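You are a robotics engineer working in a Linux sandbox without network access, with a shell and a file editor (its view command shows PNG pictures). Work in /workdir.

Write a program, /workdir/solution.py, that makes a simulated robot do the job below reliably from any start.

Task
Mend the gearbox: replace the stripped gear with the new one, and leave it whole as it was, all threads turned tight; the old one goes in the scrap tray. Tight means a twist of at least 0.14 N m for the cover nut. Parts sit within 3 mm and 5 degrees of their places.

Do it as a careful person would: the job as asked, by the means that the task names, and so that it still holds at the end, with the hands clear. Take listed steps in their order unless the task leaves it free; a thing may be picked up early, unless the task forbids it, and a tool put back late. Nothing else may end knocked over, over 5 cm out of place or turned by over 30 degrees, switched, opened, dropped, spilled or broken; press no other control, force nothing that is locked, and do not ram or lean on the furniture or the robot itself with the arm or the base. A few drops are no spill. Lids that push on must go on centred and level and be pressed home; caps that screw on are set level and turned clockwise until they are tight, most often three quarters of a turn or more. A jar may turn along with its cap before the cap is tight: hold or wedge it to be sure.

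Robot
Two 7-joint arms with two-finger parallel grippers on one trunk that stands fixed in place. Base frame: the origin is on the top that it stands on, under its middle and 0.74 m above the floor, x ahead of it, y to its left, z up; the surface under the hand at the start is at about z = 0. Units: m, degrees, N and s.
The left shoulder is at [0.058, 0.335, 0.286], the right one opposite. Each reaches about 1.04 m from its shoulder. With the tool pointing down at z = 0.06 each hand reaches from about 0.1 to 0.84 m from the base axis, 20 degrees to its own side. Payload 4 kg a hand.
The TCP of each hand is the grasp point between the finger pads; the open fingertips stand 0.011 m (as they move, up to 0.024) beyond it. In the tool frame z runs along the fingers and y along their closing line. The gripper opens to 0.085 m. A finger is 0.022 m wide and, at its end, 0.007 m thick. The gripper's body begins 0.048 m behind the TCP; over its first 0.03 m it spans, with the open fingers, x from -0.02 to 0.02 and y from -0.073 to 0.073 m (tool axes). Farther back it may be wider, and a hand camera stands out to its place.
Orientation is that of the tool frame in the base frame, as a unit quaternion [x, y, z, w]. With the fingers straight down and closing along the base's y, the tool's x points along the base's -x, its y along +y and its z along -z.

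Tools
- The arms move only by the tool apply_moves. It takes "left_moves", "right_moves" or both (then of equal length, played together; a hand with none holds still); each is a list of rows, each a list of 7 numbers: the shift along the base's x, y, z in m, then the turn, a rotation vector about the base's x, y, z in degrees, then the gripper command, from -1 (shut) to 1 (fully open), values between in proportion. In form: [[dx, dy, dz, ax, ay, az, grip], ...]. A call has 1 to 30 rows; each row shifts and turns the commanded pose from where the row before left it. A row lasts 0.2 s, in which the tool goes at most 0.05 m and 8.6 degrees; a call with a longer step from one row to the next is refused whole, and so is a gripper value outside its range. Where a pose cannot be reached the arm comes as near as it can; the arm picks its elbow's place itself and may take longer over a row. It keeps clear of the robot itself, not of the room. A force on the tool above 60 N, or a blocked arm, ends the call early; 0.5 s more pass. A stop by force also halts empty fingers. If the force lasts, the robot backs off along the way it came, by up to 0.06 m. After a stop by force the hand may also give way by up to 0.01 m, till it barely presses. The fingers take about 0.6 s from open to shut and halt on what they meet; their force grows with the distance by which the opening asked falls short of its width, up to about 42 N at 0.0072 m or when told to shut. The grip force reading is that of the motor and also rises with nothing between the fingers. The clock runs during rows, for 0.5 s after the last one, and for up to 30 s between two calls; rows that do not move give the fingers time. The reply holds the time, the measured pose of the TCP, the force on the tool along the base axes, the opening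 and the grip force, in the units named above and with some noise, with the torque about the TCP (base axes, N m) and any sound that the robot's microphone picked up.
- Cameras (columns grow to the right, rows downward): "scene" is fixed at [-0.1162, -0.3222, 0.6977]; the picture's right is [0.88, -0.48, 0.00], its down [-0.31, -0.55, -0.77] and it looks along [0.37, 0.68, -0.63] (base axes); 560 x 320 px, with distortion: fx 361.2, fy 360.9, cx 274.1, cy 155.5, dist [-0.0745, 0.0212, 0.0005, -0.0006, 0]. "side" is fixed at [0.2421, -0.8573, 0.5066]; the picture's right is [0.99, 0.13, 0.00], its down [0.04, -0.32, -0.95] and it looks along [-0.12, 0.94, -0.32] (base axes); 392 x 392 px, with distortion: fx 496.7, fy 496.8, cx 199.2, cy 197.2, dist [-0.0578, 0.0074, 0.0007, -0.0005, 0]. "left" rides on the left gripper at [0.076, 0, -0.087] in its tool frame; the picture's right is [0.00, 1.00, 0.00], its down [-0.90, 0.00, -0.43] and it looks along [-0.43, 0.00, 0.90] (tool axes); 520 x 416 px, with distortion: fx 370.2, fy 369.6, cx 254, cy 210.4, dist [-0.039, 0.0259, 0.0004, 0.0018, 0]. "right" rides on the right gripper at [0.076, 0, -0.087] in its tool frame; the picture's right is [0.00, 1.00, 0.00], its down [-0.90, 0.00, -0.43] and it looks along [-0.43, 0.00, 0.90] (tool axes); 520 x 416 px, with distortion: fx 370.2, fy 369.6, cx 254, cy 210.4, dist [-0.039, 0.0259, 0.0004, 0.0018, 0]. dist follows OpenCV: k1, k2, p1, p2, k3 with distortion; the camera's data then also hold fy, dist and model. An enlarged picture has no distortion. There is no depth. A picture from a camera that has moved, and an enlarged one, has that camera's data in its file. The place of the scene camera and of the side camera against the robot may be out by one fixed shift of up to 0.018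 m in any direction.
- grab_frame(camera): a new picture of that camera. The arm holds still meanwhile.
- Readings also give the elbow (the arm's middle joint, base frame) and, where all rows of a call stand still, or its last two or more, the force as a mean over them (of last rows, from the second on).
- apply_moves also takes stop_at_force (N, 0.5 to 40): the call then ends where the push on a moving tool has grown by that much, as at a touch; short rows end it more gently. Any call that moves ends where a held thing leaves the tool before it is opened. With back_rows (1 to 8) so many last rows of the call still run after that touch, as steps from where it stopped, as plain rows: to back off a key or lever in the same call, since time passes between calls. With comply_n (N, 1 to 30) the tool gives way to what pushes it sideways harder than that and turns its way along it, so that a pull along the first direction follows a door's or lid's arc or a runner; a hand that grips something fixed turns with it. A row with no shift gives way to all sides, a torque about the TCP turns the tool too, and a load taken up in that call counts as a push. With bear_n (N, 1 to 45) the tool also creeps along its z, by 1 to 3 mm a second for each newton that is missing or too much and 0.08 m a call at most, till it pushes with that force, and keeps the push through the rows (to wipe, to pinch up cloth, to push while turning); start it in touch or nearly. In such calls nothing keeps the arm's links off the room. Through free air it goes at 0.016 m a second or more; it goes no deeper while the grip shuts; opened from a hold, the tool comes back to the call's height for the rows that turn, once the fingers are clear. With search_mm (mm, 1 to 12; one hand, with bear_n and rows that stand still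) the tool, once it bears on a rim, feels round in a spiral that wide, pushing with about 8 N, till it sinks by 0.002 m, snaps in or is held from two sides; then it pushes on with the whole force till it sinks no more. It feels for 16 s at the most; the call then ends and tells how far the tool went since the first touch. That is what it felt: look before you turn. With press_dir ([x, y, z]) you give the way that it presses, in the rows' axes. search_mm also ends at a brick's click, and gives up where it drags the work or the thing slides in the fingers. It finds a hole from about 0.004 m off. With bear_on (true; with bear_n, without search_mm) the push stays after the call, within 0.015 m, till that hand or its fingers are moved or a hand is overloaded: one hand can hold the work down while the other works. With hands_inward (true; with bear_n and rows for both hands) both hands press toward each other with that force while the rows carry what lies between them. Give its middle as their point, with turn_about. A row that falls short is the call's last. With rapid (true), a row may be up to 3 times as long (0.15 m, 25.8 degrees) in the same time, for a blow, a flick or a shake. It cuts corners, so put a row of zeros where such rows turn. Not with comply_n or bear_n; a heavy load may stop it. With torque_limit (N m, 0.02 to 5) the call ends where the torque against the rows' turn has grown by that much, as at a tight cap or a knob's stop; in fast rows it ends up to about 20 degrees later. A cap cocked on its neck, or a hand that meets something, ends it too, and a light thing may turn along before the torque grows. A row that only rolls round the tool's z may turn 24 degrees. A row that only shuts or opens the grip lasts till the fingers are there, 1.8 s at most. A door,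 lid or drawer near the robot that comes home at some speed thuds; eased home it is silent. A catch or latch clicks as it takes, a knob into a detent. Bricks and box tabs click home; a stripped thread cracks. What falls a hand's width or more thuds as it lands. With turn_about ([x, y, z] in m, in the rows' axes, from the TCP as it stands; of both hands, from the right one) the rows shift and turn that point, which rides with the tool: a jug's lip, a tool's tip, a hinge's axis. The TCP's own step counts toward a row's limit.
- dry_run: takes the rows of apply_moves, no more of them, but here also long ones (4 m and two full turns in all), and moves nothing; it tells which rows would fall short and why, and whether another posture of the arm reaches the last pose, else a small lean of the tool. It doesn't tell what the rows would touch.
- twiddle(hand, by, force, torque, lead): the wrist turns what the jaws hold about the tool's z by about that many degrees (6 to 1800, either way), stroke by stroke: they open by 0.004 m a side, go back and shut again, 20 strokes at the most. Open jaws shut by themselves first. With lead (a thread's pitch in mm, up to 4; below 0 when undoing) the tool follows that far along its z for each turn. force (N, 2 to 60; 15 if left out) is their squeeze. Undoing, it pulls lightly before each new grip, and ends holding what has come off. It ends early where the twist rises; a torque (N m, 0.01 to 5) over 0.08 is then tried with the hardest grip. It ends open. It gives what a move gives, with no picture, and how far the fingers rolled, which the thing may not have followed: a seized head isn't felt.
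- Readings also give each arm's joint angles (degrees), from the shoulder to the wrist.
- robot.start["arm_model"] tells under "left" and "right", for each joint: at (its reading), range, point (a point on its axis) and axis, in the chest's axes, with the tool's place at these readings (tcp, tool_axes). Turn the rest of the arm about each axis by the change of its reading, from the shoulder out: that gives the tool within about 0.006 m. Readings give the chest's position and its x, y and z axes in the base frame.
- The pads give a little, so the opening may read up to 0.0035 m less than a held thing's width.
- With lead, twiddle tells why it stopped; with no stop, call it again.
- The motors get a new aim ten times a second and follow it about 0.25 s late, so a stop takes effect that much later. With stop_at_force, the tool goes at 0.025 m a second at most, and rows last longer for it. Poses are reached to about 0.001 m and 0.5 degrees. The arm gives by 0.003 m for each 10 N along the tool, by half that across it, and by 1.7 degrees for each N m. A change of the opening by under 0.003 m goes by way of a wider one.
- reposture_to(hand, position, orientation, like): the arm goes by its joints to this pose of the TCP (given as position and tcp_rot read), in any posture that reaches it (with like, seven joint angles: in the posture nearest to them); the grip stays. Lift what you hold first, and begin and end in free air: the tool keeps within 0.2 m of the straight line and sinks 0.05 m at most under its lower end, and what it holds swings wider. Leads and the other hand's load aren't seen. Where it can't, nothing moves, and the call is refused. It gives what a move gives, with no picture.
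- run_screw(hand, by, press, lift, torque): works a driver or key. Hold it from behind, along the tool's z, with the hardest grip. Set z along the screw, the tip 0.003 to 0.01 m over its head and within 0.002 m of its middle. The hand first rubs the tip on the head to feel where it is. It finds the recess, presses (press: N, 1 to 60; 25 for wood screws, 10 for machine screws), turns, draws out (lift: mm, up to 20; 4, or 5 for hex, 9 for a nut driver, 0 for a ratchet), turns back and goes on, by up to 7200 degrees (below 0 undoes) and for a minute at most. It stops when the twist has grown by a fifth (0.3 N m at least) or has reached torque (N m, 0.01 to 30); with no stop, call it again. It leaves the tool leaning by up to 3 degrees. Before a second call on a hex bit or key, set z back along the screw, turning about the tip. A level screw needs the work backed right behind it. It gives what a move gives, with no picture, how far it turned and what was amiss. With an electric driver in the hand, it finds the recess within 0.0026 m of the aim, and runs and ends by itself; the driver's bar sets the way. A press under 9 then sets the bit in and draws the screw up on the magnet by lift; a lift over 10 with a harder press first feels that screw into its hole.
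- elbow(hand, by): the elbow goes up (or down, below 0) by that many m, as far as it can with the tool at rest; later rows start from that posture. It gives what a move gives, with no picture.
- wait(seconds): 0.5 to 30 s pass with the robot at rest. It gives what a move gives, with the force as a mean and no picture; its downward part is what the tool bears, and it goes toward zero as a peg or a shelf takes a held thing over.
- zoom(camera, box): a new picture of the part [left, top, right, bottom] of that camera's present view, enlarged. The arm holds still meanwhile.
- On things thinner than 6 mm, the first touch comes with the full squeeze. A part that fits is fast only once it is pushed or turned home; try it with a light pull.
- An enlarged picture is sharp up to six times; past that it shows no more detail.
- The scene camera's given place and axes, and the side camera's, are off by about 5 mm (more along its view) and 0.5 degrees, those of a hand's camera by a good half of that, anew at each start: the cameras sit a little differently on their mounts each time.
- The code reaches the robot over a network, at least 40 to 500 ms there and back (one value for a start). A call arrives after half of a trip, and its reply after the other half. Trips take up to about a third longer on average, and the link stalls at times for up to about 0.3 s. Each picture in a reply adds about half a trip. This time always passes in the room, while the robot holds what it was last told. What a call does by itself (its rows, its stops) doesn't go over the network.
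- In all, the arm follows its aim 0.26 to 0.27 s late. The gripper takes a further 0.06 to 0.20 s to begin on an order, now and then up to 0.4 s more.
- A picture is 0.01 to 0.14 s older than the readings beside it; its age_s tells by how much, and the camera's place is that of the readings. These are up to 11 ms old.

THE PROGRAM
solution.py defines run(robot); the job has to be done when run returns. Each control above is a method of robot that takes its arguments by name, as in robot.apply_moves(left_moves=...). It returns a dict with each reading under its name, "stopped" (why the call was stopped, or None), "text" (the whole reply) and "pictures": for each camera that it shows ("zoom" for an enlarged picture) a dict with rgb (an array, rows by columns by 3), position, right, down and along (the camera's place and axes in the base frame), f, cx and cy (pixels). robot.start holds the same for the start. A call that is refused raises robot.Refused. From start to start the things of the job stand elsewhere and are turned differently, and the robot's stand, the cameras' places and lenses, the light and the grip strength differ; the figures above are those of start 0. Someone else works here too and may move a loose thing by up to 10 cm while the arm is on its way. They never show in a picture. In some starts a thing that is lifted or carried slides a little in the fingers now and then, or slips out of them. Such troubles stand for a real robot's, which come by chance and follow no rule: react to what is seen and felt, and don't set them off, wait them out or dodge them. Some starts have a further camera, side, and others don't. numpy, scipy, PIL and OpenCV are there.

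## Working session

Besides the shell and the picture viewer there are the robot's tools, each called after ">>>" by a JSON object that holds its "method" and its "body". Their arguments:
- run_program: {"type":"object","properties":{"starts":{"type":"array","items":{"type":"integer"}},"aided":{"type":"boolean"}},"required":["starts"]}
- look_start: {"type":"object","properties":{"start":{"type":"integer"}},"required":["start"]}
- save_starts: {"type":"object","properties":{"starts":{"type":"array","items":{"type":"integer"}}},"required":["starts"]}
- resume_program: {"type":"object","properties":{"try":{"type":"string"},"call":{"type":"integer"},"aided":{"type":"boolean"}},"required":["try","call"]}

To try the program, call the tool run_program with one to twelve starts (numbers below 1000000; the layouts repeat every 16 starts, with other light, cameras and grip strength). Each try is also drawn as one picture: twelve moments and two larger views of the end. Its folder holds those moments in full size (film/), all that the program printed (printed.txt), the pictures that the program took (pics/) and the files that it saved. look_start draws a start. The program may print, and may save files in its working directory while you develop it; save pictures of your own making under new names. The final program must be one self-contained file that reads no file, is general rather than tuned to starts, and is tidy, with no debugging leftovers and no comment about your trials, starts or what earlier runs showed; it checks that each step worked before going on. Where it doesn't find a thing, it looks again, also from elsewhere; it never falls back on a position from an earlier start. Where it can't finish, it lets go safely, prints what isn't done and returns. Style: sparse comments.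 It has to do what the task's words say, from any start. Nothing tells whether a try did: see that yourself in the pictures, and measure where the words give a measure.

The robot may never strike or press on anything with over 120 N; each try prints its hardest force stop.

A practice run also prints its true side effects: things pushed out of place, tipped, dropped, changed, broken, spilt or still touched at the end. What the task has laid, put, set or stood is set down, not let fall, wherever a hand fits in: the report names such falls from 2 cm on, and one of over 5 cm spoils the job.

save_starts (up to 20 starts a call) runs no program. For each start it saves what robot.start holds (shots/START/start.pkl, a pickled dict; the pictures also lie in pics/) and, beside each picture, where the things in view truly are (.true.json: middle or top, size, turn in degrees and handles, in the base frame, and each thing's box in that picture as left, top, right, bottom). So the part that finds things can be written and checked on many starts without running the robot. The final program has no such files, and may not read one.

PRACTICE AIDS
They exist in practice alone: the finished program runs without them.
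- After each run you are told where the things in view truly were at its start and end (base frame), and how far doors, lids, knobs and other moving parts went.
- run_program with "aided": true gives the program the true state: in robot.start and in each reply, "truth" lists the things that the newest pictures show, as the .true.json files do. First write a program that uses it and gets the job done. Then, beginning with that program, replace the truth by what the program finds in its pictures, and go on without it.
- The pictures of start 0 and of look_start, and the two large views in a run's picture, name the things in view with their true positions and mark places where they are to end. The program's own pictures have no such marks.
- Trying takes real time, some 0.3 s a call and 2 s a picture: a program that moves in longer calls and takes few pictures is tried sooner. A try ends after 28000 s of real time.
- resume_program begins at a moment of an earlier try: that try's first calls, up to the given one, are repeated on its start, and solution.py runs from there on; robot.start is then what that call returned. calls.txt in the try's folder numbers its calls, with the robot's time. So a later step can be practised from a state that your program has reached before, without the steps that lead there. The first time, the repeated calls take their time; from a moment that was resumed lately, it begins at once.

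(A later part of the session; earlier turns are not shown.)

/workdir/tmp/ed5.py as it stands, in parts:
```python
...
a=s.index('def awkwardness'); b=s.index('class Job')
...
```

>>> {"method": "run_program", "body": {"starts": [148,149,150,151,152,153,154,155,156,157,158,159]}}

```text
start 148: the program ran to its end; ended at 705 s after 395 calls; force stops 0; side effects: none; picture: runs/072_start148/film.png
truly, at the start (base frame, m): new gear middle [0.05, 0.146, 0.024], turned -16.0 degrees; clutch spindle middle [0.16, 0.173, 0.057], turned -90.0 degrees; gear cover middle [0.16, 0.19, 0.058], turned -90.0 degrees; cover nut middle [0.16, 0.228, 0.069], turned -90.0 degrees; scrap tray top [0.123, 0.037, 0.004], turned -91.0 degrees; gearbox leaflet middle [0.36, 0.206, 0.133], turned -85.0 degrees; scrap tray middle [0.123, 0.037, 0.013], turned -91.0 degrees; gear block middle [0.17, 0.335, 0.009], turned -90.0 degrees; former cheek middle [0.213, -0.192, 0.02], turned -88.0 degrees
truly, at the end (base frame, m): new gear middle [0.16, 0.197, 0.046], turned 18.0 degrees; clutch spindle middle [0.16, 0.173, 0.057], turned -90.0 degrees; gear cover middle [0.159, 0.19, 0.058], turned -90.0 degrees; cover nut middle [0.16, 0.228, 0.069], turned 12.0 degrees; stripped gear middle [0.123, 0.039, 0.028], turned -75.0 degrees; scrap tray top [0.123, 0.037, 0.004], turned -91.0 degrees; gearbox leaflet middle [0.36, 0.206, 0.133], turned -85.0 degrees; gear block middle [0.17, 0.335, 0.009], turned -90.0 degrees; scrap tray middle [0.123, 0.037, 0.013], turned -91.0 degrees; former cheek middle [0.213, -0.192, 0.02], turned -88.0 degrees; cheek rest middle [0.125, -0.192, 0.009], turned -90.0 degrees; former cheek middle [0.037, -0.192, 0.02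], turned -92.0 degrees
The nut is tightened with 0.21 N m.
The gearbox is mended.

start 149: the program ran to its end; ended at 871 s after 492 calls; force stops 0; side effects: none; picture: runs/072_start149/film.png
truly, at the start (base frame, m): new gear middle [0.229, 0.102, 0.024], turned -15.0 degrees; clutch spindle middle [0.16, 0.223, 0.057], turned -90.0 degrees; gear cover middle [0.16, 0.24, 0.058], turned -90.0 degrees; cover nut middle [0.16, 0.278, 0.069], turned -90.0 degrees; stripped gear middle [0.16, 0.247, 0.046], turned -90.0 degrees; scrap tray top [0.071, 0.169, 0.004], turned -8.0 degrees; gearbox leaflet middle [0.385, 0.264, 0.133], turned -88.0 degrees; former cheek middle [0.213, -0.142, 0.02], turned -88.0 degrees; gear block middle [0.17, 0.385, 0.009], turned -90.0 degrees; coil former leaflet middle [0.384, -0.31, 0.133], turned -90.0 degrees; former cheek middle [0.125, -0.142, 0.02], turned -90.0 degrees; cheek rest middle [0.125, -0.142, 0.009], turned -90.0 degrees
truly, at the end (base frame, m): new gear middle [0.16, 0.247, 0.046], turned -19.0 degrees; clutch spindle middle [0.16, 0.222, 0.057], turned -90.0 degrees; gear cover middle [0.159, 0.24, 0.058], turned -90.0 degrees; cover nut middle [0.16, 0.278, 0.069], turned -23.0 degrees; stripped gear middle [0.072, 0.169, 0.028], turned -90.0 degrees; scrap tray top [0.071, 0.169, 0.004], turned -8.0 degrees; scrap tray middle [0.071, 0.169, 0.013], turned -8.0 degrees; gear block middle [0.17, 0.385, 0.009], turned -90.0 degrees; gearbox leaflet middle [0.385, 0.264, 0.133], turned -88.0 degrees; former cheek middle [0.125, -0.142, 0.02], turned -90.0 degrees; former cheek middle [0.213, -0.142, 0.02], turned -88.0 degrees; cheek rest middle [0.125, -0.142, 0.009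], turned -90.0 degrees; former cheek middle [0.037, -0.142, 0.02], turned -92.0 degrees
The new gear is not where it was.
The new gear is out of reach.
The nut is tightened with 0.24 N m.
The gearbox is mended.

start 150: the program ran to its end; ended at 678 s after 395 calls; force stops 0; side effects: none; picture: runs/072_start150/film.png
truly, at the start (base frame, m): new gear middle [0.249, 0.389, 0.024], turned -141.0 degrees; clutch spindle middle [0.16, 0.173, 0.057], turned -90.0 degrees; gear cover middle [0.16, 0.19, 0.058], turned -90.0 degrees; cover nut middle [0.16, 0.228, 0.069], turned -90.0 degrees; stripped gear middle [0.16, 0.197, 0.046], turned -90.0 degrees; scrap tray top [0.209, 0.003, 0.004], turned -124.0 degrees; gearbox leaflet middle [0.389, 0.204, 0.133], turned -90.0 degrees; scrap tray middle [0.209, 0.003, 0.013], turned -124.0 degrees; gear block middle [0.17, 0.335, 0.009], turned -90.0 degrees; former cheek middle [0.213, -0.192, 0.02], turned -88.0 degrees
truly, at the end (base frame, m): new gear middle [0.16, 0.197, 0.046], turned -139.0 degrees; clutch spindle middle [0.16, 0.172, 0.057], turned -108.0 degrees; gear cover middle [0.159, 0.189, 0.058], turned -90.0 degrees; cover nut middle [0.16, 0.228, 0.069], turned 29.0 degrees; gear block middle [0.17, 0.335, 0.009], turned -90.0 degrees; gearbox leaflet middle [0.389, 0.204, 0.133], turned -90.0 degrees; scrap tray middle [0.209, 0.003, 0.013], turned -124.0 degrees; former cheek middle [0.125, -0.192, 0.02], turned -90.0 degrees; former cheek middle [0.213, -0.192, 0.02], turned -88.0 degrees; cheek rest middle [0.125, -0.192, 0.009], turned -90.0 degrees; former cheek middle [0.037, -0.192, 0.02], turned -92.0 degrees
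The nut is tightened with 0.23 N m.
The gearbox is mended.

start 151: the program ran to its end; ended at 841 s after 472 calls; force stops 0; side effects: none; picture: runs/072_start151/film.png
truly, at the start (base frame, m): new gear middle [0.085, 0.101, 0.024], turned -32.0 degrees; clutch spindle middle [0.16, 0.173, 0.057], turned -90.0 degrees; gear cover middle [0.16, 0.19, 0.058], turned -90.0 degrees; cover nut middle [0.16, 0.228, 0.069], turned -90.0 degrees; scrap tray top [0.168, -0.001, 0.004], turned -79.0 degrees; gearbox leaflet middle [0.379, 0.157, 0.133], turned -90.0 degrees; scrap tray middle [0.168, -0.001, 0.013], turned -79.0 degrees; former cheek middle [0.213, -0.192, 0.02], turned -88.0 degrees
truly, at the end (base frame, m): new gear middle [0.16, 0.197, 0.046], turned -1.0 degrees; clutch spindle middle [0.16, 0.172, 0.057], turned -151.0 degrees; gear cover middle [0.16, 0.19, 0.058], turned -90.0 degrees; cover nut middle [0.16, 0.228, 0.069], turned 35.0 degrees; stripped gear middle [0.167, -0.001, 0.028], turned -90.0 degrees; scrap tray top [0.168, -0.001, 0.004], turned -79.0 degrees; gearbox leaflet middle [0.379, 0.157, 0.133], turned -90.0 degrees; gear block middle [0.17, 0.335, 0.009], turned -90.0 degrees; scrap tray middle [0.168, -0.001, 0.013], turned -79.0 degrees; former cheek middle [0.125, -0.192, 0.02], turned -90.0 degrees; former cheek middle [0.213, -0.192, 0.02], turned -88.0 degrees; cheek rest middle [0.125, -0.192, 0.009], turned -90.0 degrees; former cheek middle [0.037, -0.192, 0.02], turned -92.0 degrees
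The new gear is not where it was.
The nut is tightened with 0.21 N m.
The gearbox is mended.

start 152: the program ran to its end; ended at 676 s after 375 calls; force stops 0; side effects: none; picture: runs/072_start152/film.png
truly, at the start (base frame, m): new gear middle [0.242, 0.301, 0.024], turned -83.0 degrees; clutch spindle middle [0.16, 0.173, 0.057], turned -90.0 degrees; gear cover middle [0.16, 0.19, 0.058], turned -90.0 degrees; cover nut middle [0.16, 0.228, 0.069], turned -90.0 degrees; stripped gear middle [0.16, 0.197, 0.046], turned -90.0 degrees; scrap tray top [0.175, 0.06, 0.004], turned 11.0 degrees; gearbox leaflet middle [0.384, 0.19, 0.133], turned -90.0 degrees; scrap tray middle [0.175, 0.06, 0.013], turned 11.0 degrees; former cheek middle [0.213, -0.192, 0.02], turned -88.0 degrees; gear block middle [0.17, 0.335, 0.009], turned -90.0 degrees
truly, at the end (base frame, m): new gear middle [0.16, 0.197, 0.046], turned -82.0 degrees; clutch spindle middle [0.16, 0.173, 0.057], turned -90.0 degrees; gear cover middle [0.16, 0.19, 0.058], turned -91.0 degrees; cover nut middle [0.16, 0.228, 0.069], turned -58.0 degrees; stripped gear middle [0.175, 0.06, 0.028], turned -90.0 degrees; scrap tray top [0.175, 0.06, 0.004], turned 11.0 degrees; scrap tray middle [0.175, 0.06, 0.013], turned 11.0 degrees; gearbox leaflet middle [0.384, 0.19, 0.133], turned -90.0 degrees; gear block middle [0.17, 0.335, 0.009], turned -90.0 degrees; former cheek middle [0.125, -0.192, 0.02], turned -90.0 degrees; former cheek middle [0.213, -0.192, 0.02], turned -88.0 degrees; cheek rest middle [0.125, -0.192, 0.009], turned -90.0 degrees; former cheek middle [0.037, -0.192, 0.02], turned -92.0 degrees
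The nut is tightened with 0.23 N m.
The gearbox is mended.

start 153: the program ran to its end; ended at 831 s after 389 calls; force stops 0; side effects: none; picture: runs/072_start153/film.png
truly, at the start (base frame, m): new gear middle [0.041, 0.111, 0.024], turned -163.0 degrees; clutch spindle middle [0.16, 0.173, 0.057], turned -90.0 degrees; gear cover middle [0.16, 0.19, 0.058], turned -90.0 degrees; cover nut middle [0.16, 0.228, 0.069], turned -90.0 degrees; stripped gear middle [0.16, 0.197, 0.046], turned -90.0 degrees; scrap tray top [0.14, 0.022, 0.004], turned -74.0 degrees; gearbox leaflet middle [0.36, 0.202, 0.133], turned -92.0 degrees; scrap tray middle [0.14, 0.022, 0.013], turned -74.0 degrees; gear block middle [0.17, 0.335, 0.009], turned -90.0 degrees; former cheek middle [0.213, -0.192, 0.02], turned -88.0 degrees
truly, at the end (base frame, m): new gear middle [0.16, 0.197, 0.046], turned -155.0 degrees; clutch spindle middle [0.16, 0.173, 0.057], turned -75.0 degrees; gear cover middle [0.16, 0.191, 0.058], turned -90.0 degrees; cover nut middle [0.16, 0.228, 0.069], turned -20.0 degrees; stripped gear middle [0.14, 0.023, 0.028], turned -90.0 degrees; scrap tray top [0.14, 0.022, 0.004], turned -74.0 degrees; gearbox leaflet middle [0.36, 0.202, 0.133], turned -92.0 degrees; gear block middle [0.17, 0.335, 0.009], turned -90.0 degrees; scrap tray middle [0.14, 0.022, 0.013], turned -74.0 degrees; former cheek middle [0.125, -0.192, 0.02], turned -90.0 degrees; former cheek middle [0.213, -0.192, 0.02], turned -88.0 degrees; cheek rest middle [0.125, -0.192, 0.009], turned -90.0 degrees; former cheek middle [0.037, -0.192, 0.02], turned -92.0 degrees
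The nut is tightened with 0.24 N m.
The gearbox is mended.

start 154: the program ran to its end; ended at 933 s after 441 calls; force stops 0; side effects: none; picture: runs/072_start154/film.png
truly, at the start (base frame, m): new gear middle [0.065, 0.218, 0.024], turned -33.0 degrees; clutch spindle middle [0.16, 0.173, 0.057], turned -90.0 degrees; gear cover middle [0.16, 0.19, 0.058], turned -90.0 degrees; cover nut middle [0.16, 0.228, 0.069], turned -90.0 degrees; scrap tray top [0.126, 0.012, 0.004], turned -117.0 degrees; gearbox leaflet middle [0.356, 0.119, 0.133], turned -91.0 degrees; scrap tray middle [0.126, 0.012, 0.013], turned -117.0 degrees; former cheek middle [0.213, -0.192, 0.02], turned -88.0 degrees; gear block middle [0.17, 0.335, 0.009], turned -90.0 degrees; former cheek middle [0.125, -0.192, 0.02], turned -90.0 degrees
truly, at the end (base frame, m): new gear middle [0.16, 0.197, 0.046], turned -62.0 degrees; clutch spindle middle [0.16, 0.173, 0.057], turned -90.0 degrees; gear cover middle [0.159, 0.191, 0.058], turned -91.0 degrees; cover nut middle [0.16, 0.228, 0.069], turned 31.0 degrees; stripped gear middle [0.126, 0.011, 0.028], turned -105.0 degrees; scrap tray top [0.126, 0.012, 0.004], turned -117.0 degrees; gearbox leaflet middle [0.356, 0.119, 0.133], turned -91.0 degrees; gear block middle [0.17, 0.335, 0.009], turned -90.0 degrees; scrap tray middle [0.126, 0.012, 0.013], turned -117.0 degrees; former cheek middle [0.125, -0.192, 0.02], turned -90.0 degrees; former cheek middle [0.213, -0.192, 0.02], turned -88.0 degrees; cheek rest middle [0.125, -0.192, 0.009], turned -90.0 degrees; former cheek middle [0.037, -0.192, 0.02], turned -92.0 degrees
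The cover has slipped out.
The cover has slipped out.
The nut is tightened with 0.25 N m.
The gearbox is mended.

start 155: the program ran to its end; ended at 678 s after 399 calls; force stops 0; side effects: none; picture: runs/072_start155/film.png
truly, at the start (base frame, m): new gear middle [0.081, 0.05, 0.024], turned -161.0 degrees; clutch spindle middle [0.16, 0.173, 0.057], turned -90.0 degrees; gear cover middle [0.16, 0.19, 0.058], turned -90.0 degrees; cover nut middle [0.16, 0.228, 0.069], turned -90.0 degrees; stripped gear middle [0.16, 0.197, 0.046], turned -90.0 degrees; scrap tray top [0.196, 0.071, 0.004], turned -80.0 degrees; gearbox leaflet middle [0.362, 0.207, 0.133], turned -89.0 degrees; scrap tray middle [0.196, 0.071, 0.013], turned -80.0 degrees; former cheek middle [0.213, -0.192, 0.02], turned -88.0 degrees
truly, at the end (base frame, m): new gear middle [0.16, 0.197, 0.046], turned 136.0 degrees; clutch spindle middle [0.16, 0.173, 0.057], turned -90.0 degrees; gear cover middle [0.159, 0.191, 0.058], turned -90.0 degrees; cover nut middle [0.16, 0.228, 0.069], turned -25.0 degrees; stripped gear middle [0.196, 0.07, 0.028], turned -90.0 degrees; scrap tray top [0.196, 0.071, 0.004], turned -80.0 degrees; gearbox leaflet middle [0.362, 0.207, 0.133], turned -89.0 degrees; scrap tray middle [0.196, 0.071, 0.013], turned -80.0 degrees; gear block middle [0.17, 0.335, 0.009], turned -90.0 degrees; former cheek middle [0.125, -0.192, 0.02], turned -90.0 degrees; former cheek middle [0.213, -0.192, 0.02], turned -88.0 degrees; cheek rest middle [0.125, -0.192, 0.009], turned -90.0 degrees; former cheek middle [0.037, -0.192, 0.02], turned -92.0 degrees
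The nut is tightened with 0.16 N m.
The gearbox is mended.

start 156: the program ran to its end; ended at 655 s after 368 calls; force stops 0; side effects: none; picture: runs/072_start156/film.png
truly, at the start (base frame, m): new gear middle [0.264, 0.421, 0.024], turned 65.0 degrees; clutch spindle middle [0.16, 0.173, 0.057], turned -90.0 degrees; gear cover middle [0.16, 0.19, 0.058], turned -90.0 degrees; cover nut middle [0.16, 0.228, 0.069], turned -90.0 degrees; stripped gear middle [0.16, 0.197, 0.046], turned -90.0 degrees; scrap tray top [0.189, 0.03, 0.004], turned -87.0 degrees; gearbox leaflet middle [0.354, 0.138, 0.133], turned -93.0 degrees; scrap tray middle [0.189, 0.03, 0.013], turned -87.0 degrees; former cheek middle [0.213, -0.192, 0.02], turned -88.0 degrees
truly, at the end (base frame, m): new gear middle [0.16, 0.197, 0.046], turned 65.0 degrees; clutch spindle middle [0.16, 0.173, 0.057], turned -147.0 degrees; gear cover middle [0.159, 0.19, 0.058], turned -90.0 degrees; cover nut middle [0.16, 0.228, 0.069], turned -32.0 degrees; stripped gear middle [0.189, 0.03, 0.028], turned -90.0 degrees; scrap tray top [0.189, 0.03, 0.004], turned -87.0 degrees; gearbox leaflet middle [0.354, 0.138, 0.133], turned -93.0 degrees; gear block middle [0.17, 0.335, 0.009], turned -90.0 degrees; scrap tray middle [0.189, 0.03, 0.013], turned -87.0 degrees; former cheek middle [0.125, -0.192, 0.02], turned -90.0 degrees; former cheek middle [0.213, -0.192, 0.02], turned -88.0 degrees; cheek rest middle [0.125, -0.192, 0.009], turned -90.0 degrees; former cheek middle [0.037, -0.192, 0.02], turned -92.0 degrees
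The nut is tightened with 0.18 N m.
The gearbox is mended.

start 157: the program ran to its end; ended at 885 s after 490 calls; force stops 0; side effects: none; picture: runs/072_start157/film.png
truly, at the start (base frame, m): new gear middle [0.245, 0.164, 0.024], turned -144.0 degrees; clutch spindle middle [0.16, 0.173, 0.057], turned -90.0 degrees; gear cover middle [0.16, 0.19, 0.058], turned -90.0 degrees; cover nut middle [0.16, 0.228, 0.069], turned -90.0 degrees; stripped gear middle [0.16, 0.197, 0.046], turned -90.0 degrees; scrap tray top [0.169, 0.017, 0.004], turned -91.0 degrees; gearbox leaflet middle [0.384, 0.19, 0.133], turned -90.0 degrees; scrap tray middle [0.169, 0.017, 0.013], turned -91.0 degrees; gear block middle [0.17, 0.335, 0.009], turned -90.0 degrees; former cheek middle [0.213, -0.192, 0.02], turned -88.0 degrees
truly, at the end (base frame, m): new gear middle [0.16, 0.197, 0.046], turned -90.0 degrees; clutch spindle middle [0.16, 0.173, 0.057], turned -88.0 degrees; gear cover middle [0.16, 0.191, 0.058], turned -91.0 degrees; cover nut middle [0.16, 0.228, 0.069], turned -26.0 degrees; stripped gear middle [0.168, 0.017, 0.028], turned -71.0 degrees; scrap tray top [0.169, 0.017, 0.004], turned -91.0 degrees; gearbox leaflet middle [0.384, 0.19, 0.133], turned -90.0 degrees; gear block middle [0.17, 0.335, 0.009], turned -90.0 degrees; scrap tray middle [0.169, 0.017, 0.013], turned -91.0 degrees; former cheek middle [0.125, -0.192, 0.02], turned -90.0 degrees; former cheek middle [0.213, -0.192, 0.02], turned -88.0 degrees; cheek rest middle [0.125, -0.192, 0.009], turned -90.0 degrees; former cheek middle [0.037, -0.192, 0.02], turned -92.0 degrees
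The stripped gear has slipped out.
The nut is tightened with 0.16 N m.
The gearbox is mended.

start 158: the program ran to its end; ended at 782 s after 465 calls; force stops 0; side effects: none; picture: runs/072_start158/film.png
truly, at the start (base frame, m): new gear middle [0.066, 0.245, 0.024], turned -143.0 degrees; clutch spindle middle [0.16, 0.173, 0.057], turned -90.0 degrees; gear cover middle [0.16, 0.19, 0.058], turned -90.0 degrees; cover nut middle [0.16, 0.228, 0.069], turned -90.0 degrees; stripped gear middle [0.16, 0.197, 0.046], turned -90.0 degrees; scrap tray top [0.121, 0.0, 0.004], turned -64.0 degrees; gearbox leaflet middle [0.367, 0.194, 0.133], turned -88.0 degrees; gear block middle [0.17, 0.335, 0.009], turned -90.0 degrees; scrap tray middle [0.121, 0.0, 0.013], turned -64.0 degrees; former cheek middle [0.213, -0.192, 0.02], turned -88.0 degrees
truly, at the end (base frame, m): new gear middle [0.16, 0.197, 0.046], turned -134.0 degrees; clutch spindle middle [0.16, 0.173, 0.057], turned -108.0 degrees; gear cover middle [0.159, 0.19, 0.058], turned -91.0 degrees; cover nut middle [0.16, 0.228, 0.069], turned -24.0 degrees; stripped gear middle [0.121, 0.001, 0.028], turned -45.0 degrees; scrap tray top [0.121, 0.0, 0.004], turned -64.0 degrees; gearbox leaflet middle [0.367, 0.194, 0.133], turned -88.0 degrees; gear block middle [0.17, 0.335, 0.009], turned -90.0 degrees; scrap tray middle [0.121, 0.0, 0.013], turned -64.0 degrees; former cheek middle [0.125, -0.192, 0.02], turned -90.0 degrees; former cheek middle [0.213, -0.192, 0.02], turned -88.0 degrees; cheek rest middle [0.125, -0.192, 0.009], turned -90.0 degrees; former cheek middle [0.037, -0.192, 0.02], turned -92.0 degrees
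The cover has slipped out.
The nut is tightened with 0.20 N m.
The gearbox is mended.

start 159: the program ran to its end; ended at 1027 s after 623 calls; force stops 0; side effects: none; picture: runs/072_start159/film.png
truly, at the start (base frame, m): new gear middle [0.06, 0.141, 0.024], turned 34.0 degrees; clutch spindle middle [0.16, 0.173, 0.057], turned -90.0 degrees; gear cover middle [0.16, 0.19, 0.058], turned -90.0 degrees; cover nut middle [0.16, 0.228, 0.069], turned -90.0 degrees; scrap tray top [0.13, 0.023, 0.004], turned -67.0 degrees; gearbox leaflet middle [0.362, 0.169, 0.133], turned -96.0 degrees; scrap tray middle [0.13, 0.023, 0.013], turned -67.0 degrees; former cheek middle [0.213, -0.192, 0.02], turned -88.0 degrees; gear block middle [0.17, 0.335, 0.009], turned -90.0 degrees
truly, at the end (base frame, m): new gear middle [0.16, 0.197, 0.046], turned -29.0 degrees; clutch spindle middle [0.16, 0.173, 0.057], turned -150.0 degrees; gear cover middle [0.16, 0.19, 0.058], turned -90.0 degrees; cover nut middle [0.16, 0.228, 0.069], turned 21.0 degrees; stripped gear middle [0.13, 0.022, 0.028], turned -90.0 degrees; scrap tray top [0.13, 0.023, 0.004], turned -67.0 degrees; gearbox leaflet middle [0.362, 0.169, 0.133], turned -96.0 degrees; gear block middle [0.17, 0.335, 0.009], turned -90.0 degrees; scrap tray middle [0.13, 0.023, 0.013], turned -67.0 degrees; former cheek middle [0.125, -0.192, 0.02], turned -90.0 degrees; former cheek middle [0.213, -0.192, 0.02], turned -88.0 degrees; cheek rest middle [0.125, -0.192, 0.009], turned -90.0 degrees; former cheek middle [0.037, -0.192, 0.02], turned -92.0 degrees
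The new gear is not where it was.
The new gear does not go home.
The new gear is not where it was.
The nut is tightened with 0.17 N m.
The gearbox is mended.
```

View /workdir/runs/072_start150/film.png

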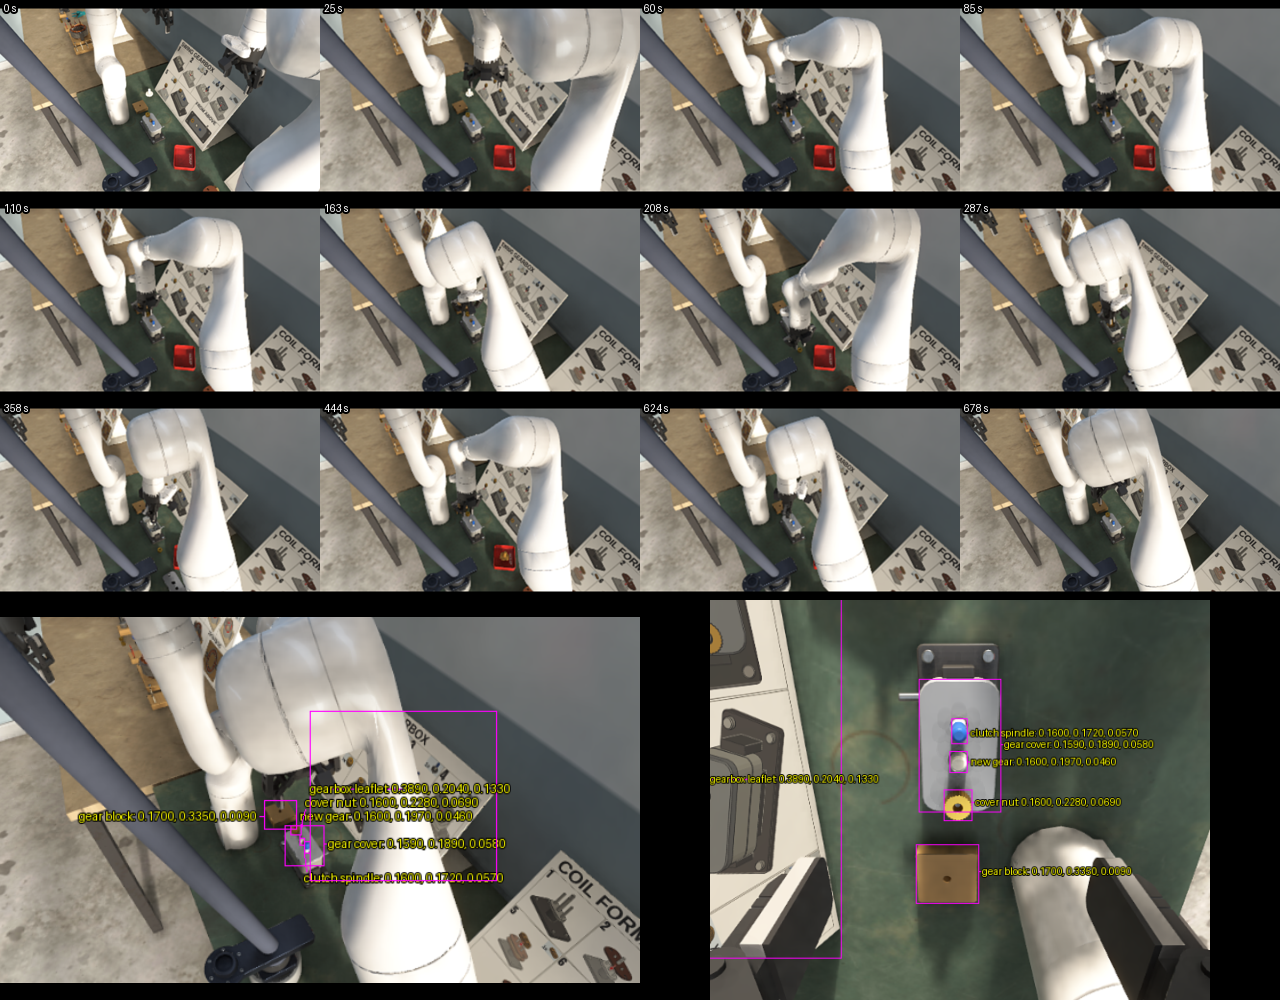

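```bash
cd /workdir; ls runs/072_start150; ls runs/072_start150/film; ls runs/072_start150/pics | tail -20
```

```text
calls.txt
film
film.png
pics
printed.txt
solution.py
00_0s.png
01_25s.png
02_60s.png
03_85s.png
04_110s.png
05_163s.png
06_208s.png
07_287s.png
08_358s.png
09_444s.png
10_624s.png
11_678s.png
292_zoom.json
292_zoom.png
300_zoom.json
300_zoom.png
306_zoom.json
306_zoom.png
323_zoom.json
323_zoom.png
328_zoom.json
328_zoom.png
334_zoom.json
334_zoom.png
339_zoom.json
339_zoom.png
402_zoom.json
402_zoom.png
442_zoom.json
442_zoom.png
443_zoom.json
443_zoom.png
```

```bash
cd /workdir; python3 - <<'E'
from PIL import Image
d='runs/072_start150/'
ims=[Image.open(d+'pics/442_zoom.png'),Image.open(d+'pics/443_zoom.png'),Image.open(d+'film/09_444s.png')]
ims=[i.convert('RGB').resize((int(i.width*400/i.height),400)) for i in ims]
W=sum(i.width for i in ims)
o=Image.new('RGB',(W,400));x=0
for i in ims:o.paste(i,(x,0));x+=i.width
o.save('tmp/a.png')
E
tail -15 runs/072_start150/calls.txt | cut -c1-200
```

```text
381 655.1 s apply_moves
382 657.1 s apply_moves
383 657.9 s apply_moves
384 660.5 s apply_moves
385 663.1 s apply_moves
386 665.6 s apply_moves
387 668.2 s apply_moves
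388 671.2 s apply_moves
389 672.6 s apply_moves
390 674.2 s apply_moves
391 674.4 s dry_run
392 675.6 s apply_moves
393 675.7 s zoom
394 675.8 s zoom
395 677.5 s apply_moves
```

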